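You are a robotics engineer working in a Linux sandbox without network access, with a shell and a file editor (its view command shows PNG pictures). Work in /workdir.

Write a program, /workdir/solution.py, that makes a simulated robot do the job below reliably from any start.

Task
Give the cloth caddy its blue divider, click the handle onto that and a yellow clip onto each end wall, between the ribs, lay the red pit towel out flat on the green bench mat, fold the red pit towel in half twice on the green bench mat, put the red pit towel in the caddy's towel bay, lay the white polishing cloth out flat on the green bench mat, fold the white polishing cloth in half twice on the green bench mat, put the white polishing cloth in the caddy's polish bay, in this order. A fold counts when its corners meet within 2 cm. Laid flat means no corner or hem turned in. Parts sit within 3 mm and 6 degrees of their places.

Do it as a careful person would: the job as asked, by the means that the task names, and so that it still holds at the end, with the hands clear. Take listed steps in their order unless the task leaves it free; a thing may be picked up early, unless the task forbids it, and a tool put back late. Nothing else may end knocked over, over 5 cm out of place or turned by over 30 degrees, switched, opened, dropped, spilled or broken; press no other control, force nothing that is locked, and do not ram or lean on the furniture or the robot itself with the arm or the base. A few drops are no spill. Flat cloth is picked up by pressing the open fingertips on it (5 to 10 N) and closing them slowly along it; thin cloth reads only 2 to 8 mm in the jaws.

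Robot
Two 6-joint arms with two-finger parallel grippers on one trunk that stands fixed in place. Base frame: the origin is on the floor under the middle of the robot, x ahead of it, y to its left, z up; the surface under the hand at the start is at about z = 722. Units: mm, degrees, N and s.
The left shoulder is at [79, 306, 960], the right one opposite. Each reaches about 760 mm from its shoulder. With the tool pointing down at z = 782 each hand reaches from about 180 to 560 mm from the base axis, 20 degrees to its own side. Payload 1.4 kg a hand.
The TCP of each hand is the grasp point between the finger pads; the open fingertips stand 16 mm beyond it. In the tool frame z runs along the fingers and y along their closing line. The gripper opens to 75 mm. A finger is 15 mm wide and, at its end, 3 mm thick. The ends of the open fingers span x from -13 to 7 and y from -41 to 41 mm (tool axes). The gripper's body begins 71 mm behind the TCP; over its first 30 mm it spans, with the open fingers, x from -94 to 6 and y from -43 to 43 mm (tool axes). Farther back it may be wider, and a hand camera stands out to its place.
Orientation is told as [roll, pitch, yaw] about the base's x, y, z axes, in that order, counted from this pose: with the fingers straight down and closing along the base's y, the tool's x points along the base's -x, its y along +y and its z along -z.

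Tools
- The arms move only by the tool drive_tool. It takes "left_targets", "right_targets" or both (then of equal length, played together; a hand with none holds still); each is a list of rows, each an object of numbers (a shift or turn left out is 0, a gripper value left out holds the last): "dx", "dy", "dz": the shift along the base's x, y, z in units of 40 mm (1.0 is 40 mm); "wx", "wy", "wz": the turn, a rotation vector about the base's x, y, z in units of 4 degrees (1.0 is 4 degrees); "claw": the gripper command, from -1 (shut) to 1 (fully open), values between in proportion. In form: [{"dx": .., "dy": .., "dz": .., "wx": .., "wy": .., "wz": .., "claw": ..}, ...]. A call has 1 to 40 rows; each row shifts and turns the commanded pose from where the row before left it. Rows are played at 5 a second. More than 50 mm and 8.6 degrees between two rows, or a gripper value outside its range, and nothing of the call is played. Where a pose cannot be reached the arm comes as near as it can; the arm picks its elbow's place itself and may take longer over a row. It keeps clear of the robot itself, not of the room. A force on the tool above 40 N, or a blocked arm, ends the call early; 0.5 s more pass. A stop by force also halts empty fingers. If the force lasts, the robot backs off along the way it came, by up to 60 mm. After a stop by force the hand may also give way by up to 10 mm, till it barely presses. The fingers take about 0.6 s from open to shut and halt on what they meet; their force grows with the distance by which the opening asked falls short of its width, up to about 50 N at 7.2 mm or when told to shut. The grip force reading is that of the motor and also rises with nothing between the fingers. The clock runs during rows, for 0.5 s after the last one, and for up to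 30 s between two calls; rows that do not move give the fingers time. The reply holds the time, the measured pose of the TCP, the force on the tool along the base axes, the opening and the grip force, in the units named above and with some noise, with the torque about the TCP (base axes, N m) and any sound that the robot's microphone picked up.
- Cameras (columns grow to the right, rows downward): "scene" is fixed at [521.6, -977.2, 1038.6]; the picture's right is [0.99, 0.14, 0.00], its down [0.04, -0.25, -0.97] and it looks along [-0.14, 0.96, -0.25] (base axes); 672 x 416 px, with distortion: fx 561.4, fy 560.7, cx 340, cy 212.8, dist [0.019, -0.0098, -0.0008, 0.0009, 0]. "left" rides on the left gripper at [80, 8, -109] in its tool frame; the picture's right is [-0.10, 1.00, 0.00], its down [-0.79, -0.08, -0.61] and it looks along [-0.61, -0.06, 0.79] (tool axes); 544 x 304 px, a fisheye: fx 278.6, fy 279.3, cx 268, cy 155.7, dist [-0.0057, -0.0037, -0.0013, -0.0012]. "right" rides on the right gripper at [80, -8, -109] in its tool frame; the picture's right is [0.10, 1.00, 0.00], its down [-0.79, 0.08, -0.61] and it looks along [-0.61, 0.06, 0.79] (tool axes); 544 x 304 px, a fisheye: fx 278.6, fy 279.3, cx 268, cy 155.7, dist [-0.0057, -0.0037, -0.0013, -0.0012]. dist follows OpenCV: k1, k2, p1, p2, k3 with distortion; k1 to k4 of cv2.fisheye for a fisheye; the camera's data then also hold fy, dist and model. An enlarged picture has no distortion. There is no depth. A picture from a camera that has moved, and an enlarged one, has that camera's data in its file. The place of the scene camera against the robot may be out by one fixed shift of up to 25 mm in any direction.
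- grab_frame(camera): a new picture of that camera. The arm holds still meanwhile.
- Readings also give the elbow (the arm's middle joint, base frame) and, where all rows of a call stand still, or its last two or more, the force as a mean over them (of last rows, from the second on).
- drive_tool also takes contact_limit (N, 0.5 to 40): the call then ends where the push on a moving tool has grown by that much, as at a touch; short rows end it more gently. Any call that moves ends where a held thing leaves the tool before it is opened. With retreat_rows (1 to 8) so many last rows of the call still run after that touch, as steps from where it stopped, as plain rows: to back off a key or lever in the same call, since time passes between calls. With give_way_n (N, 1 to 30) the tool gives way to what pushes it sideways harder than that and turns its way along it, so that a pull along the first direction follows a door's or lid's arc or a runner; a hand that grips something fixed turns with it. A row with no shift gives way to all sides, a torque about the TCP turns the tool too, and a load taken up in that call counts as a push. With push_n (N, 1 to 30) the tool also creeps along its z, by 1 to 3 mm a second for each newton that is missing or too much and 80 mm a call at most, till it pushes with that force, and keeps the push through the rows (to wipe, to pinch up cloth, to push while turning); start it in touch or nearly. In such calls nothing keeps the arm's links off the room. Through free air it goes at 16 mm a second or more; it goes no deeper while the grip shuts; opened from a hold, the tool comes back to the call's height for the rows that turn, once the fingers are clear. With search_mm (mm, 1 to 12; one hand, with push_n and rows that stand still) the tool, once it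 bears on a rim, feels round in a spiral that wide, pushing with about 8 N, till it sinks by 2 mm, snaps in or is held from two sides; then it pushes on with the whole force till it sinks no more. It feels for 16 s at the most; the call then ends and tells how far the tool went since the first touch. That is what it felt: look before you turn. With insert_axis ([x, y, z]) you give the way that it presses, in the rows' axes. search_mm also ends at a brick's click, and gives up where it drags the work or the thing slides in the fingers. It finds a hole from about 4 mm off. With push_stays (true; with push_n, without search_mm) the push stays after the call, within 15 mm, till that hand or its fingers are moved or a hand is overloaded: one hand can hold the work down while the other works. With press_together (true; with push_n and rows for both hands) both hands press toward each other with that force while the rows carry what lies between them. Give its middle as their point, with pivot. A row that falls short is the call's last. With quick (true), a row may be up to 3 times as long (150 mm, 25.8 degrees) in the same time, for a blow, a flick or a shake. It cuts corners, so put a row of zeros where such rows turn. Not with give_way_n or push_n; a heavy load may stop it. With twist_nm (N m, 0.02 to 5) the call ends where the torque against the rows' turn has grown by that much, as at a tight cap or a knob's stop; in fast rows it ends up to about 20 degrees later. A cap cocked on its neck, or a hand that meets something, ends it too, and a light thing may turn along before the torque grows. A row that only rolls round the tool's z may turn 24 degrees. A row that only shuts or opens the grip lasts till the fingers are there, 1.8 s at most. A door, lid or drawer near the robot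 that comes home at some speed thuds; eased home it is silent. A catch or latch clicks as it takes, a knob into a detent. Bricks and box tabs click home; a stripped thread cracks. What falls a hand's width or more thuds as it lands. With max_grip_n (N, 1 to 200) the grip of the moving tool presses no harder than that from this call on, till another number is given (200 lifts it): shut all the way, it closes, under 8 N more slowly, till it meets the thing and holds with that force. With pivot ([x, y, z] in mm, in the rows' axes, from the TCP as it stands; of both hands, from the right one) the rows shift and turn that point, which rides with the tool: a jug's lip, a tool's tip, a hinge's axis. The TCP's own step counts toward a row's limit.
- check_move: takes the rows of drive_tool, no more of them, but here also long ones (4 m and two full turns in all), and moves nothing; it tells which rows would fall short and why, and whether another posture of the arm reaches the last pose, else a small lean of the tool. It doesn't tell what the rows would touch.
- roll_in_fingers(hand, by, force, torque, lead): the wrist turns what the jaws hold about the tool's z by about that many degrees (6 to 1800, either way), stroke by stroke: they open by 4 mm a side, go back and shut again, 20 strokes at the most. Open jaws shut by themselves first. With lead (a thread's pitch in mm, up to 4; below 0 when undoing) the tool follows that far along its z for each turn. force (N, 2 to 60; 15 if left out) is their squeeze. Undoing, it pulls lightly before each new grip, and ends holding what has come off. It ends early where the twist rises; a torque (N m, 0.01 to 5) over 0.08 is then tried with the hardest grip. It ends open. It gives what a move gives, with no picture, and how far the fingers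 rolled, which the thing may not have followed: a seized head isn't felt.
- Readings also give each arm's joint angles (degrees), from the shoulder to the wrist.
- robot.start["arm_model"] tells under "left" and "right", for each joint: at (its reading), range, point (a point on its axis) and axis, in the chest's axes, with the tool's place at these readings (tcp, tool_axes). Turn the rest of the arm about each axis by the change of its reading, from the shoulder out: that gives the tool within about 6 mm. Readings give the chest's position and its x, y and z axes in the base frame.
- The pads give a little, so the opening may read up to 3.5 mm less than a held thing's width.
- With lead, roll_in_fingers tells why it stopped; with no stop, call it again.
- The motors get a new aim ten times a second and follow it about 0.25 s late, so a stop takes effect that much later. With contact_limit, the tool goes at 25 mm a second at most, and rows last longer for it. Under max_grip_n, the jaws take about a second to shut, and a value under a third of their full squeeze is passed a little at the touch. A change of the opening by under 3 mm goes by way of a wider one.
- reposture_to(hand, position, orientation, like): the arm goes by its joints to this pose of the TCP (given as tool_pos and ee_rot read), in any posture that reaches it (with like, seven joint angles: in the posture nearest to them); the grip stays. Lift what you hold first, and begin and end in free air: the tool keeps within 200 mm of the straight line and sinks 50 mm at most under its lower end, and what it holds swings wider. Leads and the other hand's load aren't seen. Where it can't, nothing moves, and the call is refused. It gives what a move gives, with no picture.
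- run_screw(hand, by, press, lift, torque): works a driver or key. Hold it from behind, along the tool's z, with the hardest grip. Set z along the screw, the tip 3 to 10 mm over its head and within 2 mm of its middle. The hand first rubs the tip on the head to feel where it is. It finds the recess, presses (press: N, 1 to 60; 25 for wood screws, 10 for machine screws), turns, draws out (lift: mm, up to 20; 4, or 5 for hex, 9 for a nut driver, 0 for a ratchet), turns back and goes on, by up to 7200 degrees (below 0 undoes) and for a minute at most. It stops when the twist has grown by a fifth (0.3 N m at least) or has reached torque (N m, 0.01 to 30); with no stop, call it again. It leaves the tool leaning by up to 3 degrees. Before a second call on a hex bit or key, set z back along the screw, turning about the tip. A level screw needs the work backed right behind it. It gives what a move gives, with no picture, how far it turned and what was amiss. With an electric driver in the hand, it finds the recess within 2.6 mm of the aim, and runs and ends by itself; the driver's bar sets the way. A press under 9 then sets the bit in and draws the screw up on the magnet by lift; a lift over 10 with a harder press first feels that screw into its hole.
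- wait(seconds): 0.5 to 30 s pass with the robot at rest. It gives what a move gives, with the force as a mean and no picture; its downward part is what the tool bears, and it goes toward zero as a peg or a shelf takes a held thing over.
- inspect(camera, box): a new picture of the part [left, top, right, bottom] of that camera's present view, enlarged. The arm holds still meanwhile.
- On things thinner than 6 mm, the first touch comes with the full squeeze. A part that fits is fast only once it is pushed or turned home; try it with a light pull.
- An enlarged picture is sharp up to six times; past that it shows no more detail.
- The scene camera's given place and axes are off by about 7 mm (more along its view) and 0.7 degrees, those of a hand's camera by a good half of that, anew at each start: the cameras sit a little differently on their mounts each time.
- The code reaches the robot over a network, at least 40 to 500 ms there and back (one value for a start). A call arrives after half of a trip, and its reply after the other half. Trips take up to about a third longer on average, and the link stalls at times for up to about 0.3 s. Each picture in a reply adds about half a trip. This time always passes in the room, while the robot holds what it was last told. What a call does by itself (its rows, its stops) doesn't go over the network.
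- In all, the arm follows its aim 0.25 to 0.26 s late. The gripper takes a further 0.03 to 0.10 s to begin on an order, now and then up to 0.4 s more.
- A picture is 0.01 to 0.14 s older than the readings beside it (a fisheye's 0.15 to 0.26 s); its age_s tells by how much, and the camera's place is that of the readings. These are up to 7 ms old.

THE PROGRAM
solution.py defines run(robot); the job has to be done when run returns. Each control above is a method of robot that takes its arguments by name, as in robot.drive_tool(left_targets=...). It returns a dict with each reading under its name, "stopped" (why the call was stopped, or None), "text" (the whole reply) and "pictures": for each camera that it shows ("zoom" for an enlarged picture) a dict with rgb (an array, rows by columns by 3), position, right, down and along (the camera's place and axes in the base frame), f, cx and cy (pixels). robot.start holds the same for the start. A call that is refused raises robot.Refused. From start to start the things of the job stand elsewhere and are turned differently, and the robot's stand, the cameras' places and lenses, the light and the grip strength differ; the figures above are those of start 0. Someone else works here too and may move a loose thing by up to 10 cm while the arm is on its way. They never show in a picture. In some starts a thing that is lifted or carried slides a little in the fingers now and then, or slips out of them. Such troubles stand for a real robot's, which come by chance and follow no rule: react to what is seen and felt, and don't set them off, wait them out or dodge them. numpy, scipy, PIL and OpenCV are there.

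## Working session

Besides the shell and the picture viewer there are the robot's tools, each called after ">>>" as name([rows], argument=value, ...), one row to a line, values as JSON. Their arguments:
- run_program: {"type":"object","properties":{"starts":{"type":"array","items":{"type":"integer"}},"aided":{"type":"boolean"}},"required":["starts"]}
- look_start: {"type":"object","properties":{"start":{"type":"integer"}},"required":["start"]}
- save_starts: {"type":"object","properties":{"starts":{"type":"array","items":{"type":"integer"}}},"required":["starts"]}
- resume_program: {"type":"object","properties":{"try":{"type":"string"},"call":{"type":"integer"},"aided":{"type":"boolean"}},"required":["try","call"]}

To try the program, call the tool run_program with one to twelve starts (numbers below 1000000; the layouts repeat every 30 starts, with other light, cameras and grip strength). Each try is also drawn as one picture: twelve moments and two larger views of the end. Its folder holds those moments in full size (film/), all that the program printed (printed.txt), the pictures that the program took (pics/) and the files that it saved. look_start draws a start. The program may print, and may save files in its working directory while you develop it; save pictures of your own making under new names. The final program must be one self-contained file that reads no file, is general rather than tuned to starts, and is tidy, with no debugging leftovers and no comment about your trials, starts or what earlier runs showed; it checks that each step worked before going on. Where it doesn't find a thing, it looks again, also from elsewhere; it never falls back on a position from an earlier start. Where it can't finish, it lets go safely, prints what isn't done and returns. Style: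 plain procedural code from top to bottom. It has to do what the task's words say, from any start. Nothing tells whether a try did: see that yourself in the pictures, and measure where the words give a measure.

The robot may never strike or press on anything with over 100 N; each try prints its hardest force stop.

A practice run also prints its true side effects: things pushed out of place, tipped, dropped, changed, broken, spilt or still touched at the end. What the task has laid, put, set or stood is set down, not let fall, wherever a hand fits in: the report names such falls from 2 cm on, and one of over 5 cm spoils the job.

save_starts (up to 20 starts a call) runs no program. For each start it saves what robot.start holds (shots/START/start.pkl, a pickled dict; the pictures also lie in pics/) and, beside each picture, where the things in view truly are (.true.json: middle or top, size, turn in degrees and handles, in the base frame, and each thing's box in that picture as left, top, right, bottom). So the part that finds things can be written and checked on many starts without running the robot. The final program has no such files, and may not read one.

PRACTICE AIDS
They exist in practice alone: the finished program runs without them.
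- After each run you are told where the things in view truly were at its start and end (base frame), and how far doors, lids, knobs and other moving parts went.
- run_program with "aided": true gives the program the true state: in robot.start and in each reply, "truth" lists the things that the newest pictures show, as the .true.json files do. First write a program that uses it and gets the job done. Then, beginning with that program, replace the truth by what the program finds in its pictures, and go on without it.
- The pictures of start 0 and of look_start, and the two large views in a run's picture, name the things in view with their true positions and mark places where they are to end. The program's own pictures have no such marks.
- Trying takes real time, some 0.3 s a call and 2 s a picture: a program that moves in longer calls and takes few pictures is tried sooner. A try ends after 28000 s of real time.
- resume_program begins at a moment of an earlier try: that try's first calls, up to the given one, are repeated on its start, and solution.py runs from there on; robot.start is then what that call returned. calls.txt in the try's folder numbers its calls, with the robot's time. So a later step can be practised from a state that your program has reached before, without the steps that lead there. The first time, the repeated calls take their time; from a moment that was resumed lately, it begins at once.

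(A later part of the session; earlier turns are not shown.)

```bash
cd /workdir; ls; ls src; wc -l src/*.py; cat src/a_*.py
```

```text
E.pkl
a1.py
a2.py
a3.py
a4.py
a5.py
a6.py
build.sh
cal0.py
cl.sh
coll.pkl
cs.sh
ed.py
edit1.py
edit2.py
h1.py
h2.py
h3.py
h4.py
h5.py
h6.py
lib.py
ls
mk.sh
mock.py
mont.py
obs.pkl
obs2.pkl
obs3.pkl
p1.py
p15.py
p19.py
p2.py
p20.py
p21.py
p22.py
p3.py
p4.py
p5.py
p6.py
pics
pinches.pkl
runs
s1.py
s2.py
s3.py
s4.py
sc.py
sc2.py
shots
show.py
solution.py
src
src_008
src_009
src_011
src_012
src_015
src_018
src_019
src_020
src_021
start0
sysid.pkl
t1.py
t10.py
t11.py
t12.py
t13.py
t14.py
t15.py
t16.py
t17.py
t18.py
t19.py
t2.py
t20.py
t21.py
t22.py
t23.py
t24.py
t25.py
t26.py
t27.py
t28.py
t29.py
t3.py
t30.py
t31.py
t32.py
t33.py
t34.py
t35.py
t36.py
t37.py
t38.py
t39.py
t4.py
t40.py
t41.py
t42.py
t43.py
t44.py
t45.py
t46.py
t47.py
t48.py
t5.py
t50.py
t51.py
t52.py
t53.py
t54.py
t55.py
t56.py
t57.py
t58.py
t59.py
t6.py
t60.py
t61.py
t62.py
t63.py
t64.py
t65.py
t66.py
t67.py
t68.py
t69.py
t7.py
t70.py
t8.py
t9.py
tips.pkl
v
a_motion.py
b_vision.py
c_parts.py
d_cloth.py
dbg.py
e10.py
e11.py
e12.py
e13.py
e14.py
e15.py
e2.py
e3.py
e4.py
e5.py
e6.py
e7.py
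e8.py
e9.py
p0_base.py
y_begin.py
z_run.py
   471 src/a_motion.py
   419 src/b_vision.py
   465 src/c_parts.py
  1003 src/d_cloth.py
   118 src/dbg.py
    52 src/e10.py
    62 src/e11.py
    65 src/e12.py
    63 src/e13.py
    28 src/e14.py
    10 src/e15.py
    92 src/e2.py
    30 src/e3.py
     6 src/e4.py
    27 src/e5.py
    25 src/e6.py
    55 src/e7.py
    63 src/e8.py
    18 src/e9.py
    98 src/p0_base.py
    12 src/y_begin.py
    38 src/z_run.py
  3220 total
"""Assembles the cloth caddy, then lays out, folds and stows the towel and the polishing cloth.

Lengths are in mm, angles in degrees. A pose is a pair (position, rotation matrix) in the base frame.
"""
import re

import cv2
import numpy as np
from scipy.linalg import block_diag
from scipy.spatial.transform import Rotation

# ---------------------------------------------------------------- geometry

UP = np.array([0.0, 0.0, 1.0])
FLAT = np.array([1.0, 1.0, 0.0])
S = {}  # what the program knows at present; filled by begin()


def turn(vector):
    return cv2.Rodrigues(np.radians(np.array(vector, float)))[0]


def yaw(angle):
    return turn([0, 0, angle])


def turn_vector(rotation):
    return Rotation.from_matrix(rotation).as_rotvec(degrees=True)


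def length(vector):
    return np.linalg.norm(vector, axis=-1)


def unit(vector):
    vector = np.asarray(vector, float)
    return vector / (length(vector)[..., None] + 1e-12)


def bearing(vector):
    return np.degrees(np.arctan2(vector[1], vector[0]))


def wrap(angle, period=360):
    return (angle + period / 2) % period - period / 2


def place(pose, points):
    """From a pose's own frame to the frame that the pose is given in."""
    return pose[0] + np.asarray(points, float) @ pose[1].T


def local(pose, points):
    return (np.asarray(points, float) - pose[0]) @ pose[1]


def compose(a, b):
    return place(a, b[0]), a[1] @ b[1]


def invert(pose):
    return -pose[0] @ pose[1], pose[1].T


def raised(pose, height):
    return pose[0] + height * UP, pose[1]


def shifted(pose, shift):
    return pose[0] + shift, pose[1]


def pivoted(pose, point, vector):
    """A pose turned about a point."""
    return point + turn(vector) @ (pose[0] - point), turn(vector) @ pose[1]


def at_height(point, z):
    return np.array([point[0], point[1], z], float)


# ---------------------------------------------------------------- the arms

SIDE = {'left': 1, 'right': -1}
DOWN = np.diag([-1.0, 1.0, -1.0])
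TIP = np.array([4.0, 0.0, 16.0])  # the fingertips, in the tool frame
UPPER_ARM, FOREARM, WRIST, ELBOW_BEND = 264.0, 252.2, 74.0, np.radians(13.77)
FLANGE = np.array([44.06, 0.0, 166.3])
JOINT_LOW = np.array([-143, -83, 42, -83, 7, -113])
JOINT_HIGH = np.array([143, 113, 170, 83, 173, 113])
DEAD_BAND = np.array([0.5, 1.1, 0.95, 0.83, 0.84, 0.85])  # how far friction and play keep a joint behind its command
PLAY = np.array([0.2, 0.06, 0.05, 0.08, 0.12, 0.2])
RATTLE = np.array([0.2, 0.1, 0.1, 0.25, 0.3, 0.3])
STIFFNESS = np.array([80.0, 80.0, 80.0, 10.0, 10.0, 10.0])  # N m per radian
# The room that the robot keeps round an arm, as balls: link (upper arm, forearm, wrist, tool), place on it and radius.
BALLS = np.array([[0, 0, 0, 10, 70], [0, 0, 0, -100, 52], [1, -35, 0, -200, 58], [1, -35, 0, -140, 42], [1, -35, 0, -80, 40],
                  [1, 0, 0, 0, 54], [1, 29, 0, 28, 43], [2, -67, 0, -4, 38], [2, -25, 0, 0, 38], [2, 20, 0, -10, 40],
                  [3, -44, 0, -110, 36], [3, -90, 50, -68, 15], [3, -90, -50, -68, 15], [3, -80, 0, -76, 22], [3, -12, 63, -66, 11],
                  [3, -12, -63, -66, 11], [3, 84, 0, -124, 17], [3, 40, 0, -112, 12], [3, -35, 45, -22, 14], [3, -35, -45, -22, 14],
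                  [3, -4, 0, -4, 36]], float)
TABLE = 722.0
CLEAR = TABLE + 128  # a TCP this high passes over everything on the bench

# Calibration, estimated from the pictures. For each arm: joint offsets (6), the camera's shift and turn on its
# mount (6), the arm base's shift and turn (6) and sag (3). For the mat and the caddy: x, y and yaw.
SLOT = {'left': slice(0, 21), 'right': slice(21, 42), 'mat': slice(42, 45), 'caddy': slice(45, 48)}
ARM_GUESS = np.r_[0, -0.5, 0.2, np.zeros(13), -0.55, 0, 0.04, 0.07, 0.42]
ARM_SPREAD = np.r_[0.6, 0.8, 1, 2.4, 1.4, 2.7, 3, 3, 3.7, [0.35] * 3, 5, 3, 3, 0.3, 0.5, 0.4, 0.03, 0.1, 0.3]


def arm_base(hand):
    return np.array([60.0, 300.0 * SIDE[hand], 960.0])


def forward(hand, joints):
    swing, shoulder, elbow, wrist, roll, spin = np.radians(joints)
    out = np.array([np.cos(swing), np.sin(swing), 0])
    side = np.array([-out[1], out[0], 0])
    pitch = shoulder + elbow + wrist
    links = np.array([UPPER_ARM, FOREARM, WRIST])
    slopes = np.array([shoulder, shoulder + elbow - ELBOW_BEND, pitch])
    centre = arm_base(hand) + out * (20 + links @ np.sin(slopes)) + UP * (links @ np.cos(slopes))
    ahead = out * np.sin(pitch) + UP * np.cos(pitch)
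    x = out * np.cos(pitch) - UP * np.sin(pitch)
    y = side * np.sin(roll) - ahead * np.cos(roll)
    rotation = np.column_stack([x * np.cos(spin) + y * np.sin(spin), y * np.cos(spin) - x * np.sin(spin),
                                ahead * np.sin(roll) + side * np.cos(roll)])
    return centre + rotation @ FLANGE, rotation


def inverse(hand, pose):
    """Joint angles for a pose; the elbow comes out straight if the pose is too far away."""
    centre = pose[0] - pose[1] @ FLANGE - arm_base(hand)
    swing = np.arctan2(centre[1], centre[0])
    out = np.array([np.cos(swing), np.sin(swing), 0])
    side = np.array([-out[1], out[0], 0])
    z = pose[1][:, 2]
    pitch = np.arctan2(z @ out, z[2]) % (2 * np.pi)
    radius, height = centre @ out - 20 - WRIST * np.sin(pitch), centre[2] - WRIST * np.cos(pitch)
    bend = np.arccos(max(-1, min(1, (radius ** 2 + height ** 2 - UPPER_ARM ** 2 - FOREARM ** 2) / (2 * UPPER_ARM * FOREARM))))
    shoulder = np.arctan2(radius, height) - np.arctan2(FOREARM * np.sin(bend), UPPER_ARM + FOREARM * np.cos(bend))
    roll = np.arccos(max(-1, min(1, z @ side)))
    x = out * np.cos(pitch) - UP * np.sin(pitch)
    y = side * np.sin(roll) - (out * np.sin(pitch) + UP * np.cos(pitch)) * np.cos(roll)
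    spin = np.arctan2(y @ pose[1][:, 0], x @ pose[1][:, 0])
    return np.degrees([swing, shoulder, bend + ELBOW_BEND, pitch - shoulder - bend - ELBOW_BEND, roll, spin])


def joint_error(errors, joints):
    """By how much the true joint angles exceed the motors' readings."""
    _, shoulder, elbow, wrist, roll, _ = np.radians(joints)
    on_wrist = (0.74 + 0.6 * np.sin(roll)) * np.sin(shoulder + elbow + wrist)
    on_elbow = on_wrist + 4.5 * np.sin(shoulder + elbow - ELBOW_BEND)
    error = errors[:6].copy()
    error[1:4] += errors[18:21] * [on_elbow + 7.9 * np.sin(shoulder), on_elbow, on_wrist]
    return error


def base_error(hand, errors):
    rotation = turn(errors[15:18])
    shift = errors[12:15] + [4.4 * errors[3], 2.2 * errors[4], 0]  # wrist offsets turn the hand more than they move its tips
    return arm_base(hand) + shift - rotation @ arm_base(hand), rotation


def errors_of(hand):
    return S['calibration'][SLOT[hand]]


def reading(hand):
    rotation = Rotation.from_euler('xyz', S['reply'][hand + '_ee_rot'], degrees=True).as_matrix()
    return np.array(S['reply'][hand + '_tool_pos'], float), rotation @ DOWN


def opening(hand):
    return S['reply'][hand + '_opening']


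def true_joints(hand, read, errors):
    joints = inverse(hand, read)
    return joints + joint_error(errors, joints) - PLAY * np.tanh((inverse(hand, S['command'][hand]) - joints) / 0.3)


def true_pose(hand, read, errors):
    return compose(base_error(hand, errors), forward(hand, true_joints(hand, read, errors)))


def tool(hand):
    """Where the TCP truly is."""
    return true_pose(hand, reading(hand), errors_of(hand))


def joints_for(hand, pose):
    return inverse(hand, compose(invert(base_error(hand, errors_of(hand))), pose))


def pose_at(hand, joints):
    return compose(base_error(hand, errors_of(hand)), forward(hand, joints))


def goal(hand):
    """Where the TCP will be after the moves planned so far."""
    return pose_at(hand, S['goal'][hand])


def reserve(hand, pose):
    """The least distance of a joint from the end of its useful range; below zero the pose is out of reach."""
    joints = joints_for(hand, pose)
    return min((joints - JOINT_LOW).min(), (JOINT_HIGH - joints).min())


def arm_balls(hand, joints):
    """The centres of the balls that fill an arm."""
    swing, shoulder, elbow, wrist = joints[:4]
    point, links = arm_base(hand) + 20 * yaw(swing)[:, 0], []
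    for span, slope in ((UPPER_ARM, shoulder), (FOREARM, shoulder + elbow - np.degrees(ELBOW_BEND)), (WRIST, shoulder + elbow + wrist)):
        rotation = yaw(swing) @ turn([0, slope, 0])
        point = point + span * rotation[:, 2]
        links.append((point, rotation))
    links.append(forward(hand, joints))
    return np.vstack([place(link, BALLS[BALLS[:, 0] == index, 1:4]) for index, link in enumerate(links)])


def balls_at(hand, pose):
    joints = joints_for(hand, pose)
    return arm_balls(hand, joints - joint_error(errors_of(hand), joints))


def arms_apart(left, right):
    """The gaps between all balls of the left arm and all of the right."""
    return length(left[..., :, None, :] - right[..., None, :, :]) - BALLS[:, 4:] - BALLS[:, 4]


def trunk_room(balls):
    """How far an arm stays from the robot's trunk and the beam that crosses it."""
    beam = length(np.maximum(np.abs(balls - [0, 0, 831.5]) - [162, 420, 29.5], 0)) - BALLS[:, 4] - 10 * (BALLS[:, 1] > 80)
    return min(beam[2:].min(), length(np.maximum(np.abs(balls[0, :2]) - [62, 90], 0)) - BALLS[0, 4])


def aim(point, heading, tilt):
    """The pose with the fingertips at a point, leaning so that they point along a heading, with the jaws level."""
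    rotation = yaw(heading) @ turn([0, -tilt, 0]) @ DOWN
    return point - rotation @ TIP, rotation


def outward(hand, point):
    return bearing(point - arm_base(hand))


def leaning(hand, point, rotation):
    """The pose with the fingertips at a point that the arm reaches with the least lean and spin away from a rotation."""
    across, poses = yaw(outward(hand, point))[:, 1], []
    for lean in sorted(range(-60, 90, 3), key=abs):
        turned = turn(-lean * across) @ rotation
        spin = S['goal'][hand][5] + wrap(joints_for(hand, (point - turned @ TIP, turned))[5] - S['goal'][hand][5])
        turned = turned @ yaw(np.clip(spin, -104, 104) - spin)
        poses.append((point - turned @ TIP, turned))
        if reserve(hand, poses[-1]) > 4:
            return poses[-1]
    return max(poses, key=lambda pose: reserve(hand, pose))


def reach(hand, point, tilt=0):
    return leaning(hand, point, aim(point, outward(hand, point), tilt)[1])


# ---------------------------------------------------------------- moving

def forget_command(hand):
    """After a stop the robot takes the place where the hand stands as its new command."""
    S['command'][hand] = reading(hand)
    S['goal'][hand] = true_joints(hand, reading(hand), errors_of(hand))
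    S['lead'][hand], S['trim'][hand] = np.zeros(6), np.zeros(6)
    S['push'][hand] = np.zeros(3)


def levers(hand, joints, point=TIP):
    """How a point of the tool moves with each joint, in mm a degree."""
    at = place(forward(hand, joints), point)
    return np.array([place(forward(hand, joints + step), point) - at for step in np.eye(6) * 0.01]) / 0.01


def queue_row(hand):
    """Queues the command that takes the joints to their goal against friction and makes them give the push."""
    joints = S['goal'][hand]
    command = joints - joint_error(errors_of(hand), joints) + S['lead'][hand] + S['trim'][hand]
    if S['push'][hand].any():
        torques = np.degrees(levers(hand, joints)) @ S['push'][hand] / 1000
        command += np.degrees(torques / STIFFNESS)
    S['queue'][hand].append((forward(hand, np.clip(command, JOINT_LOW - [4, 4, 20, 4, 4, 4], JOINT_HIGH + 4)), S['claw'][hand]))


def route(hand, pose, count):
    """Joint angles along the straight line to a pose, or straight through joint space if that line can't be held."""
    start, first, last = goal(hand), S['goal'][hand], joints_for(hand, pose)
    swing = turn_vector(pose[1] @ start[1].T)
    shares = np.arange(count + 1) / count
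    path = np.array([joints_for(hand, (start[0] + share * (pose[0] - start[0]), turn(share * swing) @ start[1])) for share in shares])
    low, high = np.min([JOINT_LOW, first, last], 0) - 2, np.max([JOINT_HIGH, first, last], 0) + 2
    if (path < low).any() or (path > high).any() or np.abs(np.diff(path, axis=0)).max() > 30:
        path = first + shares[:, None] * (last - first)
    return path[1:]


def rows_needed(hand, pose, step):
    swing = max(length(turn_vector(pose[1] @ goal(hand)[1].T)), abs(joints_for(hand, pose)[5] - S['goal'][hand][5]) * 0.8)
    return int(max(length(pose[0] - goal(hand)[0]) / step, swing / 7)) + 1


def plan(hand, pose=None, claw=None, step=35, rows=None, push=None):
    """Queues a move (step: mm a row). The opening and the force on what the tips touch change evenly along it."""
    pose = pose or goal(hand)
    count = rows or rows_needed(hand, pose, step)
    for index, joints in enumerate(route(hand, pose, count)):
        S['lead'][hand] = np.clip(S['lead'][hand] + (joints - S['goal'][hand]) * DEAD_BAND / 0.2, -DEAD_BAND, DEAD_BAND)
        S['goal'][hand] = joints
        if claw is not None:
            S['claw'][hand] += (claw - S['claw'][hand]) / (count - index)
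        if push is not None:
            S['push'][hand] = S['push'][hand] + (push - S['push'][hand]) / (count - index)
        queue_row(hand)


def pause(hand, rows):
    for _ in range(rows):
        queue_row(hand)


def plan_together(poses, step=35, **options):
    """Queues moves of one or both hands that begin and end at the same time."""
    longest = max(len(queue) for queue in S['queue'].values())
    count = max(rows_needed(hand, pose, step) for hand, pose in poses.items())
    for hand, pose in poses.items():
        pause(hand, longest - len(S['queue'][hand]))
        plan(hand, pose, rows=count, **options)


def stagger():
    """Delays one hand's queued moves by as few rows as keep the arms apart."""
    if not all(S['queue'].values()):
        return
    rows = {hand: [(S['command'][hand], S['queue'][hand][0][1])] + S['queue'][hand] for hand in SIDE}
    left, right = (np.array([arm_balls(hand, inverse(hand, pose)) for pose, _ in rows[hand]]) for hand in SIDE)
    room, ticks, best = arms_apart(left[:, None], right).min(axis=(2, 3)), np.arange(len(left) + len(right)), (-np.inf, 0)
    for delay in range(-len(left), len(right) + 1):
        gaps = room[np.clip(ticks - max(delay, 0), 0, len(left) - 1), np.clip(ticks + min(delay, 0), 0, len(right) - 1)]
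        best = max(best, (min(gaps.min(), 35) - 0.3 * abs(delay), delay))
    for hand in SIDE:
        S['queue'][hand][:0] = rows[hand][:1] * max(0, best[1] * SIDE[hand])


def send(queues):
    """Turns commanded poses into rows and runs them. Gives how many of the poses were reached."""
    rows, origins = {hand: [] for hand in queues}, []
    for index in range(max(len(queue) for queue in queues.values())):
        steps = {}
        for hand, queue in queues.items():
            pose, claw = queue[min(index, len(queue) - 1)]
            steps[hand] = pose[0] - S['command'][hand][0], turn_vector(pose[1] @ S['command'][hand][1].T), claw
            S['command'][hand] = pose
        parts = 1 + int(max(max(length(shift) / 49.5, length(swing) / 8.5) for shift, swing, _ in steps.values()))
        origins += [index] * parts
        for hand, (shift, swing, claw) in steps.items():
            values = np.r_[shift / 40 / parts, swing / 4 / parts, np.clip(claw / 37.5 - 1, -1, 1)]
            rows[hand] += [dict(zip(('dx', 'dy', 'dz', 'wx', 'wy', 'wz', 'claw'), values.tolist()))] * parts
    for first in range(0, len(origins), 40):
        reply = S['reply'] = S['robot'].drive_tool(max_grip_n=S['squeeze'], **{hand + '_targets': rows[hand][first:first + 40] for hand in queues})
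        S['snaps'] += 'snap' in reply['text'] or 'click' in reply['text']
        if reply['stopped'] or 'out of reach' in reply['text']:
            for hand in SIDE if reply['stopped'] else queues:
                forget_command(hand)
            S['adrift'] = set() if reply['stopped'] else S['adrift'] | set(queues)
            row = re.search(r'row (\d+)', reply['stopped'] or '')
            return origins[min(first + (int(row[1]) - 1 if row else 0), len(origins) - 1)]
    return origins[-1] + 1


def play():
    """Runs the queued moves. Tells whether they ran to their end.

    Cloth that settles in the jaws is often reported as lost, so that stop only counts while a part is held."""
    queues = {hand: queue for hand, queue in S['queue'].items() if queue}
    planned = {key: dict(S[key]) for key in ('goal', 'lead', 'trim', 'push')}
    S['queue'] = {hand: [] for hand in SIDE}
    for _ in range(5) if queues else ():
        S.update({key: dict(value) for key, value in planned.items()})
        done = send(queues)
        if done == max(len(queue) for queue in queues.values()):
            return True
        if S['held'] or 'left the tool' not in (S['reply']['stopped'] or ''):
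            break
        queues = {hand: queue[min(done, len(queue) - 1):] for hand, queue in queues.items()}
    return not queues


def renew_commands():
    """After a move that fell short the robot's command is unknown: gives it anew for hands that stand in free air."""
    for hand in [hand for hand in S['adrift'] if reading(hand)[0][2] > CLEAR - 20]:
        position, rotation = S['command'][hand]
        try:
            S['reply'] = S['robot'].reposture_to(hand=hand, position=position.tolist(), like=list(S['reply'][hand + '_joint angles']),
                                                 orientation=Rotation.from_matrix(rotation @ DOWN).as_euler('xyz', degrees=True).tolist())
            S['adrift'].discard(hand)
        except S['robot'].Refused:
            continue


def travel(hand, pose, claw=None, height=CLEAR):
    """Queues a move that rises clear, crosses over and comes down to a pose."""
    start = goal(hand)
    if length((pose[0] - start[0]) * FLAT) > 12 or length(turn_vector(pose[1] @ start[1].T)) > 10:
        if start[0][2] < height - 5:
            plan(hand, raised(start, height - start[0][2]))
            pause(hand, 1)
        S['trim'][hand] = np.zeros(6)
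        plan(hand, raised(pose, max(0, height - pose[0][2])), claw, step=42)
    plan(hand, pose, claw, step=25)


def tips(hand):
    return place(tool(hand), TIP)


def relax(hand):
    """Queues a row that takes all force off the hand where it stands."""
    S['goal'][hand] = joints_for(hand, tool(hand))
    S['lead'][hand], S['trim'][hand], S['push'][hand] = np.zeros(6), np.zeros(6), np.zeros(3)
    queue_row(hand)


def dip(hand, depth, rows):
    """Queues a move down by the shoulder alone, which leaves the other joints as they stand."""
    change = -depth / levers(hand, S['goal'][hand])[1, 2]
    S['lead'][hand][1] = np.sign(change) * DEAD_BAND[1]
    for _ in range(rows):
        S['goal'][hand] = S['goal'][hand] + [0, change / rows, 0, 0, 0, 0]
        queue_row(hand)


def hover(hand, pose, height):
    """Queues a move to where a dip by a height ends in a pose."""
    target = joints_for(hand, pose)
    target[1] += height / levers(hand, target)[1, 2]
    plan(hand, pose_at(hand, target), step=7)
    pause(hand, 1)


def line_up(hand, pose, point=TIP, tolerance=0.9):
    """Lets the wrist make up for the other joints' friction, until a dip would take a point of the tool to its place in a pose.

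    Tells whether it stood nearly right from the first."""
    target = joints_for(hand, pose)
    lever = levers(hand, target, point)
    sway = length(lever - lever[1] * lever[:, 2:] / lever[1, 2])
    urge, misses = np.zeros(6), []
    while play() and len(misses) < 7:
        joints = joints_for(hand, tool(hand))
        steps = np.linalg.solve(lever[[1, 3, 4]].T, (target - joints) @ lever)[1:]
        misses.append((np.abs(steps) * sway[3:5]).max())
        note('line', steps * sway[3:5])
        if misses[-1] <= tolerance + 0.3 * (len(misses) == 1):
            return len(misses) == 1
        for joint, step in zip((3, 4), steps):
            if abs(step) * sway[joint] > tolerance:
                way = np.sign(step)
                urge[joint] = urge[joint] * 1.3 + 0.14 * way if urge[joint] * way > 0 else 0.01 * way
                S['lead'][hand][joint] = way * DEAD_BAND[joint]
                S['trim'][hand][joint] = np.clip(joints[joint] + step + urge[joint] - S['goal'][hand][joint], -3.5, 3.5)
        pause(hand, 1)
    return False
```

```bash
cd /workdir; cat src/b_*.py
```

```text
# ---------------------------------------------------------------- pictures

WIDE, AHEAD, BELOW, FINGERS = [60, 0, 484, 200], [90, 0, 454, 200], [90, 0, 454, 60], [170, 60, 370, 260]
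MAT_TOP, FLOOR, RIM = TABLE + 2, TABLE + 4, TABLE + 44
MAT, CADDY, LABEL = np.array([320.0, 330.0, 2.0]), np.array([358.0, 178.0, 43.6]), np.array([42.0, 120.0, 0.0])


def finger_points(gap, side, margin=0.0):
    """Points on one finger, in the tool frame."""
    points = []
    for z in np.r_[16 + margin, 12:-36:-4, -45, -57, -66]:
        thickness = np.interp(-z, [-16, 13, 57], [3, 6, 24])
        for x in np.linspace(7 + margin, -6 - margin - (16 - z), 6):
            points += [[x, side * (gap / 2 + y), z] for y in (-margin, thickness / 2, thickness + margin)]
    return np.array(points)


def box_corners(size, centre=(0, 0, 0)):
    return np.array([[x, y, z] for x in (-0.5, 0.5) for y in (-0.5, 0.5) for z in (-0.5, 0.5)]) * size + centre


def project(view, points):
    seen = local(view['camera'], points)
    return seen[..., :2] / np.maximum(seen[..., 2:], 1) * view['f'] + view['centre']


def cover(view, points):
    """The pixels that a convex body covers."""
    mask = np.zeros(view['rgb'].shape[:2], np.uint8)
    cv2.fillConvexPoly(mask, cv2.convexHull(np.clip(project(view, points), -9999, 9999).round().astype(np.int32)), 1)
    return mask > 0


def camera_mount(hand, errors):
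    return S['mount'][hand][0] + errors[6:9], turn(errors[9:12]) @ S['mount'][hand][1]


def camera_pose(view, errors):
    return compose(true_pose(view['hand'], view['read'], errors), camera_mount(view['hand'], errors))


def picture_pose(picture):
    u, _, v = np.linalg.svd(np.column_stack([picture['right'], picture['down'], picture['along']]))
    return np.array(picture['position'], float), u @ v


def look(hand, box=AHEAD):
    """Takes an undistorted picture with a hand's camera."""
    if S['queue'][hand]:
        pause(hand, 1)
    play()
    renew_commands()
    picture = S['robot'].inspect(camera=hand, box=box)['pictures']['zoom']
    view = {'hand': hand, 'rgb': np.asarray(picture['rgb'], np.float32), 'f': picture['f'],
            'centre': np.array([picture['cx'], picture['cy']]) - 0.4, 'read': reading(hand)}
    view['camera'] = camera_pose(view, errors_of(hand))
    view['tool'] = true_pose(hand, view['read'], errors_of(hand))
    view['hidden'] = cover(view, place(view['tool'], box_corners([100, 130, 40], [-42, 0, -82])))
    for side in (-1, 1):
        view['hidden'] |= cover(view, place(view['tool'], finger_points(opening(hand), side, 1.2)))
    return view


def blanked(view, boxes):
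    """A copy of a view in which what some boxes cover counts as hidden."""
    hidden = view['hidden'].copy()
    for pose, size in boxes:
        corners = place(pose, box_corners(size + 3))
        if local(view['camera'], corners)[:, 2].min() > 10:
            hidden |= cover(view, corners)
    return dict(view, hidden=hidden)


def paler(hue, among):
    """Above zero where a hue is much weaker than in the pixels that show it clearly."""
    clear = hue[among & (hue > 0.26)]
    return (np.median(clear) if len(clear) > 500 else 0.45) - 0.2 - hue


def tint(view, name):
    """A picture that is above zero on things of one colour, with NaN where the hand is in the way."""
    red, green, blue = view['rgb'].transpose(2, 0, 1)
    light = (red + green + blue) / 3 + 10
    around = cv2.blur(light, (61, 61))
    value = {'green': lambda: np.minimum(green - red - 0.15 * light, green - blue) / around,
             'not green': lambda: np.minimum(0.2 - (green - red) / light, 0.2),
             'grey': lambda: 1.5 * (0.12 * light - green + blue) / around,
             'plain grey': lambda: np.minimum(0.12 - (green - blue) / light, 0.5 - (blue - red) / light),
             'dark': lambda: 0.6 - 0.8 * light / around,
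             'black': lambda: np.log(60 / light),
             'wood': lambda: np.minimum(red - green, green - blue - 0.18 * light) / around,
             'yellow': lambda: np.minimum(np.minimum(green - 0.4 * red - 0.6 * blue - 0.27 * light, 2 * red - 1.7 * green) / light, 0.2),
             'blue': lambda: np.minimum(np.minimum(green - red - 0.4 * light, 2 * blue - 1.9 * green) / light, 0.25),
             'red': lambda: (red - 1.5 * green + 0.5 * blue - 0.3 * light) / around,
             'white': lambda: np.min([paler((green - red) / light, green > blue), paler((red - blue) / light, green > 0.7 * red), light / 70 - 1], 0)}[name]()
    value[view['hidden']] = np.nan
    return value


def sample(image, pixels):
    pixels = pixels.astype(np.float32)
    return cv2.remap(image, pixels[..., 0], pixels[..., 1], cv2.INTER_LINEAR, borderValue=(np.nan,) * 3)


def ground(centre, radius, step):
    """A level square grid of points; rows run along y and columns along x."""
    x, y = np.meshgrid(*[np.arange(-radius, radius + step / 2, step)] * 2)
    return np.dstack([x, y, 0 * x]) + centre


def find_rectangle(evidence, grid, size, border):
    """The pose of the rectangle that best holds positive evidence with negative evidence around it, and its score."""
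    step = grid[0, 1, 0] - grid[0, 0, 0]
    patch = ground(np.zeros(3), step * int((length(size[:2]) / 2 + border) / step + 1), step)
    evidence = np.nan_to_num(evidence).astype(np.float32)
    best = None, -1.0
    for angle in np.arange(-90, 90, 3 if size[0] > 100 else 6):
        beyond = (np.abs(patch @ yaw(angle))[..., :2] - size[:2] / 2).max(axis=2)
        inside, ring = beyond < 0, (beyond >= 0) & (beyond < border)
        score = cv2.filter2D(evidence, -1, np.float32(0.6 * inside / inside.sum() - 0.4 * ring / ring.sum()), borderType=cv2.BORDER_CONSTANT)
        _, top, _, (column, row) = cv2.minMaxLoc(score)
        if top > best[1]:
            best = (grid[row, column], yaw(angle)), top
    return best


def box_edges(size, centre, margin, spacing, top_only=False):
    """Points along a box's edges: for each its place and the normals of the two faces that meet there."""
    axes, edges = np.eye(3), []
    for along, first, second in ((1, 0, 2), (0, 1, 2)) + (() if top_only else ((2, 0, 1),)):
        half = size[along] / 2 - margin
        for one in (-axes[first], axes[first]):
            for other in ((UP,) if top_only else (-axes[second], axes[second])):
                for offset in np.linspace(-half, half, int(2 * half / spacing) + 1):
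                    edges.append([centre + (one + other) * size / 2 + offset * axes[along], one, other])
    return np.array(edges)


def placed_edges(pose, edges):
    edges = edges @ pose[1].T
    edges[:, 0] += pose[0]
    return edges


def find_edges(view, image, edges, span, outermost=False):
    """Looks across each edge for the steepest outward fall of the image. Gives which were found, where, and the normals."""
    pixels = project(view, edges[:, 0])
    normals = unit(project(view, edges[:, 0] + np.cross(edges[:, 1], edges[:, 2])) - pixels)[:, ::-1] * [1, -1]
    normals *= np.sign(((project(view, edges[:, 0] + edges[:, 1]) - pixels) * normals).sum(1))[:, None]
    offsets = np.arange(-span - 2, span + 2.1, 0.5)
    profile = sample(image, pixels[:, None] + normals[:, None] * offsets[:, None])
    fall = np.nan_to_num(profile[:, :-4] - profile[:, 4:])
    border = np.nancumsum(np.clip(10 * profile, -0.5, 1), axis=1).argmax(1)
    if outermost:
        fall[np.abs(offsets[2:-2] - offsets[border, None]) > 4] = 0
    peak, each = fall[:, 1:-1].argmax(1) + 1, np.arange(len(edges))
    before, top, after = fall[each, peak - 1], fall[each, peak], fall[each, peak + 1]
    offset = offsets[peak + 2] + 0.25 * (before - after) / np.minimum(before - 2 * top + after, -1e-9)
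    found = (top > 0.17) & (before > 0) & (after > 0) & (top >= before) & (top >= after)
    return found, pixels + normals * offset[:, None], normals


def exact_edges(view, pixels, normals):
    """Moves pixels that lie about on an edge to where the colour changes fastest."""
    offsets = np.arange(-5.5, 3.6, 0.5)
    colours = np.nan_to_num(sample(view['rgb'], pixels[:, None] + normals[:, None] * offsets[:, None]))
    change = length(colours[:, 2:] - colours[:, :-2]) ** 3 + 1e-3
    return pixels + normals * (change @ offsets[1:-1] / change.sum(1))[:, None]


def misfit(view, points, pixels, normals):
    """How far points project from pixels along the normals, and the gradient of that by the points' places."""
    seen = local(view['camera'], points)
    slope = np.c_[normals, -(normals * seen[:, :2]).sum(1) / seen[:, 2]] * view['f'] / seen[:, 2:]
    return ((project(view, points) - pixels) * normals).sum(1), slope @ view['camera'][1].T


def by_motion(points, gradient, pivot):
    """The gradient by a shift and a turn of all points about a pivot."""
    return np.c_[gradient, np.radians(np.cross(points - pivot, gradient))]


def weights(residual, scale):
    return 0.2 / (1 + (residual / scale) ** 2) ** 2 / scale ** 2


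def narrowing(span):
    return [(width, 0.45 * width - 0.75) for width in (45, 32, 20, 12, 7, 4, 3) if width <= span]


# ---------------------------------------------------------------- the mat, the caddy and the arms' errors

def frame(name, calibration=None):
    """The pose of the mat's or the caddy's middle, at floor level."""
    x, y, angle = (S['calibration'] if calibration is None else calibration)[SLOT[name]]
    return np.array([x, y, 0.0]), yaw(angle)


def set_frame(name, pose):
    slot = SLOT[name]
    S['calibration'][slot] = pose[0][0], pose[0][1], bearing(pose[1][:, 0])
    S['covariance'][slot, :] = S['covariance'][:, slot] = 0
    S['covariance'][slot, slot] = np.diag([400.0, 400.0, 25.0])


def fitted_parts():
    """The boxes (pose, size) of what has been put on or into the caddy."""
    return [(compose(frame('caddy'), pose), size) for pose, size in S['fitted']]


def loosen(name, distance):
    """Allows for the mat or the caddy having moved by about a distance."""
    S['covariance'][SLOT[name], SLOT[name]] += np.diag([distance, distance, distance / 3]) ** 2


LANDMARKS = [('mat', 'green', box_edges(MAT, (TABLE + 1) * UP, 15, 6, True)),
             ('caddy', 'grey', box_edges(CADDY, (TABLE + CADDY[2] / 2) * UP, 12, 6, True)),
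             ('caddy', 'dark', np.vstack([box_edges(LABEL, np.array([x, 0, FLOOR + 0.6]), 3, 3, True) for x in (-69, 109)]))]


def sight_crossing(view, points, z):
    """Where the lines of sight to the points pass a height."""
    sight = view['camera'][0] - points
    return points + sight * (z - points[..., 2:]) / sight[..., 2:]


def over_caddy(view, points, z, margin):
    return (np.abs(local(frame('caddy'), sight_crossing(view, points, z))[..., :2]) < CADDY[:2] / 2 + margin).all(-1)


def in_sight(view, colour, edges):
    if colour == 'green':
        return ~(over_caddy(view, edges[:, 0], RIM, 6) | over_caddy(view, edges[:, 0], RIM - 20, 6))
    if colour == 'grey':
        return ((view['camera'][0] - edges[:, 0]) * edges[:, 1]).sum(1) < -10
    return over_caddy(view, edges[:, 0], RIM, -9)


def motion_between(first, second):
    return np.r_[second[0] - first[0], turn_vector(second[1] @ first[1].T)]


def view_spread(view):
    """The covariance of the camera's shift and turn that the play in the joints leaves open."""
    hand = view['hand']
    cameras = [compose(forward(hand, inverse(hand, view['read']) + step), S['mount'][hand]) for step in np.eye(7, 6, -1) * RATTLE]
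    motions = np.array([motion_between(cameras[0], camera) for camera in cameras[1:]])
    return motions.T @ motions + np.diag([0.3] * 3 + [0.08] * 3) ** 2


def locate(view, span=12, names=('caddy', 'mat'), least=0.5):
    """Fits the calibration to the edges of the mat, the caddy and its labels.

    Tells whether at least a share of the first named one's edges fit; if not, nothing is changed."""
    slot, count = SLOT[view['hand']], len(S['calibration'])
    prior = np.r_[S['calibration'], np.zeros(6)]  # the last six: what this one view is off by besides
    certainty = np.linalg.inv(block_diag(S['covariance'], view_spread(view)))
    camera = camera_pose(view, prior[slot])
    moves = np.c_[np.zeros((6, count)), np.eye(6)]
    for index, step in enumerate(np.eye(21) * 0.01):
        moves[:, slot.start + index] = motion_between(camera, camera_pose(view, prior[slot] + step)) / 0.01
    held = [(compose(view['tool'], invert(carry['grip'])), carry['size']) for hand, carry in S['held'].items() if hand == view['hand']]
    free = blanked(view, fitted_parts() + held)
    free['hidden'] |= cv2.dilate(cv2.erode(np.uint8(tint(view, 'yellow') > 0), np.ones((3, 3))), np.ones((7, 7))) > 0
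    landmarks = [(name, colour, edges, tint(free, colour)) for name, colour, edges in LANDMARKS if name in names]
    state, first_guess = prior.copy(), camera
    view['camera'] = camera
    for width, scale in narrowing(span):
        matches, shown = [], dict.fromkeys(names, 8)
        for name, colour, edges, image in landmarks:
            placed = placed_edges(frame(name, state), edges)
            visible = in_sight(view, colour, placed) & np.isfinite(sample(image, project(view, placed[:, :1]))[:, 0])
            found, pixels, normals = find_edges(view, image, placed, width, colour == 'dark' and width > 4)
            found &= visible
            matches.append((name, edges[found, 0], pixels[found], normals[found]))
            shown[name] += visible.sum()
        for _ in range(3):
            normal, pull, fitting = certainty.copy(), certainty @ (state - prior), dict.fromkeys(names, 8)
            for name, points, pixels, normals in matches:
                points = place(frame(name, state), points)
                residual, gradient = misfit(view, points, pixels, normals)
                jacobian = -by_motion(points, gradient, view['camera'][0]) @ moves
                jacobian[:, SLOT[name]] = by_motion(points, gradient, frame(name, state)[0])[:, [0, 1, 5]]
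                weighted = jacobian.T * weights(residual, scale)
                normal, pull = normal + weighted @ jacobian, pull + weighted @ residual
                fitting[name] += (np.abs(residual) < 1.2).sum()
            state -= np.linalg.solve(normal, pull)
            camera = camera_pose(view, state[slot])
            view['camera'] = camera[0] + state[-6:-3], turn(state[-3:]) @ camera[1]
    fits = fitting[names[0]] >= least * shown[names[0]]
    note('locate', {name: fitting[name] / shown[name] for name in names}, (state - prior)[42:48])
    if fits:
        S['calibration'], S['covariance'] = state[:count], np.linalg.inv(normal)[:count, :count]
    else:
        view['camera'] = first_guess
    view['tool'] = compose(view['camera'], invert(camera_mount(view['hand'], errors_of(view['hand']))))
    return fits


def fingertip_pixel(view, near):
    """The topmost point of the dark finger that reaches up to about a pixel, or None."""
    left, top = np.maximum(near.astype(int) - 70, 0)
    window = cv2.GaussianBlur(view['rgb'], (0, 0), 0.8)[top:top + 170, left:left + 140]
    vividness = window.max(2) - window.min(2) + 0.2 * window[..., 1]
    _, labels, stats, _ = cv2.connectedComponentsWithStats(np.uint8(vividness < np.percentile(vividness, [2, 65]).mean()))
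    if len(stats) < 2:
        return None
    rows, columns = np.nonzero(labels == 1 + stats[1:, cv2.CC_STAT_AREA].argmax())
    return np.array([left + columns[rows < rows.min() + 4].mean(), top + rows.min() - 0.5]) if rows.min() > 1 else None


def measure_fingertips(hand):
    """Fixes the camera's place on the hand from where the open fingertips show against the mat."""
    for x, y, height in ((-40, 50, 230), (-70, 90, 200), (0, 60, 200), (-50, 10, 200)):
        travel(hand, sight_pose(hand, place(frame('mat'), [x, y - 55 * (hand == 'right'), MAT_TOP]), height, slant=0.58), 75)
        view, slot = look(hand, FINGERS), SLOT[hand]
        ends = [[6.6, side * (opening(hand) / 2 + 0.8), 15.7] for side in (-1, 1)]
        shown = np.array([project(dict(view, camera=camera_mount(hand, errors_of(hand) + step)), ends) for step in np.eye(22, 21, -1) * 0.01])
        seen = [fingertip_pixel(view, pixel) for pixel in shown[0]]
        if any(pixel is None for pixel in seen):
            continue
        surprise, jacobian = (seen - shown[0]).ravel(), np.zeros((4, len(S['calibration'])))
        jacobian[:, slot] = (shown[1:] - shown[0]).reshape(21, 4).T / 0.01
        weight = np.linalg.inv(jacobian @ S['covariance'] @ jacobian.T + np.eye(4) * 0.5)
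        note('fingertips', surprise, surprise @ weight @ surprise)
        if surprise @ weight @ surprise < 40:
            gain = S['covariance'] @ jacobian.T @ weight
            S['calibration'], S['covariance'] = S['calibration'] + gain @ surprise, S['covariance'] - gain @ jacobian @ S['covariance']
            return
    raise RuntimeError(f'the {hand} fingertips do not show against the mat')


def find_landmark(name, views):
    """Finds the mat or the caddy in views from high above the bench."""
    size, colour = (MAT, 'green') if name == 'mat' else (CADDY, 'plain grey')
    grid = ground(np.array([480, 0, TABLE + size[2]]), 520, 5)
    evidence = sum(np.nan_to_num(np.sign(sample(tint(view, colour), project(view, grid)))) for view in views)
    wood = np.any([sample(tint(view, 'wood'), project(view, grid)) > 0 for view in views], axis=0)
    bench = np.zeros(wood.shape, np.uint8)
    if wood.any():
        cv2.fillConvexPoly(bench, cv2.convexHull(cv2.findNonZero(np.uint8(wood))), 1)
    pose, score = find_rectangle(np.sign(evidence) * bench, grid, size, 20)
    if score > 0.5:
        set_frame(name, (pose[0], yaw(wrap(bearing(pose[1][:, 0]), 90 if name == 'mat' else 180))))
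    return score > 0.5


def parking(hand):
    return reach(hand, np.array([270.0, 330.0, 930.0] if hand == 'left' else [245.0, -430.0, 950.0]))


def park(hand):
    travel(hand, parking(hand))


def change_to(hand):
    """Takes the other hand out of this one's way."""
    park('left' if hand == 'right' else 'right')
    play()


def sight_pose(hand, point, height, spin=0, least_tilt=0, slant=0.2):
    """A pose whose camera, at a height over a point, sees it at a slant to the fingers' direction (the tips are at 0.58)."""
    poses = []
    for tilt in range(least_tilt, 62, 2):
        rotation = yaw(outward(hand, point)) @ turn([0, -tilt, 0]) @ yaw(spin) @ DOWN
        sight = rotation @ [-slant, 0, 1]
        poses.append((point + sight * height / min(sight[2], -0.3) - rotation @ S['mount'][hand][0], rotation))
        if reserve(hand, poses[-1]) > 4:
            return poses[-1]
    return max(poses, key=lambda pose: reserve(hand, pose))


def calibrate_on(hand, name, stances, refind):
    """Looks at the mat or the caddy in each stance (height, spin, tilt), until the model fits what the camera sees."""
    fitted = 0
    for stance in stances + [(340, 25, 0), (340, -25, 0)]:
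        travel(hand, sight_pose(hand, at_height(frame(name)[0], TABLE), *stance))
        view = look(hand, WIDE)
        if refind and not fitted and not find_landmark(name, [view]):
            continue
        if locate(view, 45, (name,), 0.6):
            fitted += 1
        if fitted == len(stances):
            return
    raise RuntimeError(f'the {name} does not show as expected')


def caddy_in_place(view):
    """Fits the caddy in a view. If it is not about where it was, finds it anew from above and says so."""
    loosen('caddy', 1)
    if locate(view, 12, least=0.7):
        return True
    loosen('caddy', 4)
    if locate(view, 32, least=0.55) or locate(view, 12, least=0.35):
        return True
    calibrate_on(view['hand'], 'caddy', [(340, 0, 0)], True)
    return False


def survey():
    """Finds the mat and the caddy, and calibrates both arms and cameras on them."""
    views = []
    for x, y, tilt in ((370, 170, 9), (330, 260, 3), (430, 120, 27)):
        plan_together({hand: reach(hand, np.array([x, y * SIDE[hand], 1030.0]), tilt) for hand in SIDE}, claw=75)
        views += [look(hand, WIDE) for hand in SIDE]
        if find_landmark('mat', views) and find_landmark('caddy', views):
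            break
    else:
        raise RuntimeError('the mat and the caddy were not both found')
    park('left')
    measure_fingertips('right')
    calibrate_on('right', 'mat', [(340, 0, 0), (340, 70, 0), (340, -70, 0), (200, 0, 36)], True)
    change_to('left')
    measure_fingertips('left')
    calibrate_on('left', 'mat', [(340, 0, 0)], False)
    calibrate_on('left', 'caddy', [(340, 0, 0), (340, -70, 0), (340, 70, 0), (190, 20, 40)], True)
```

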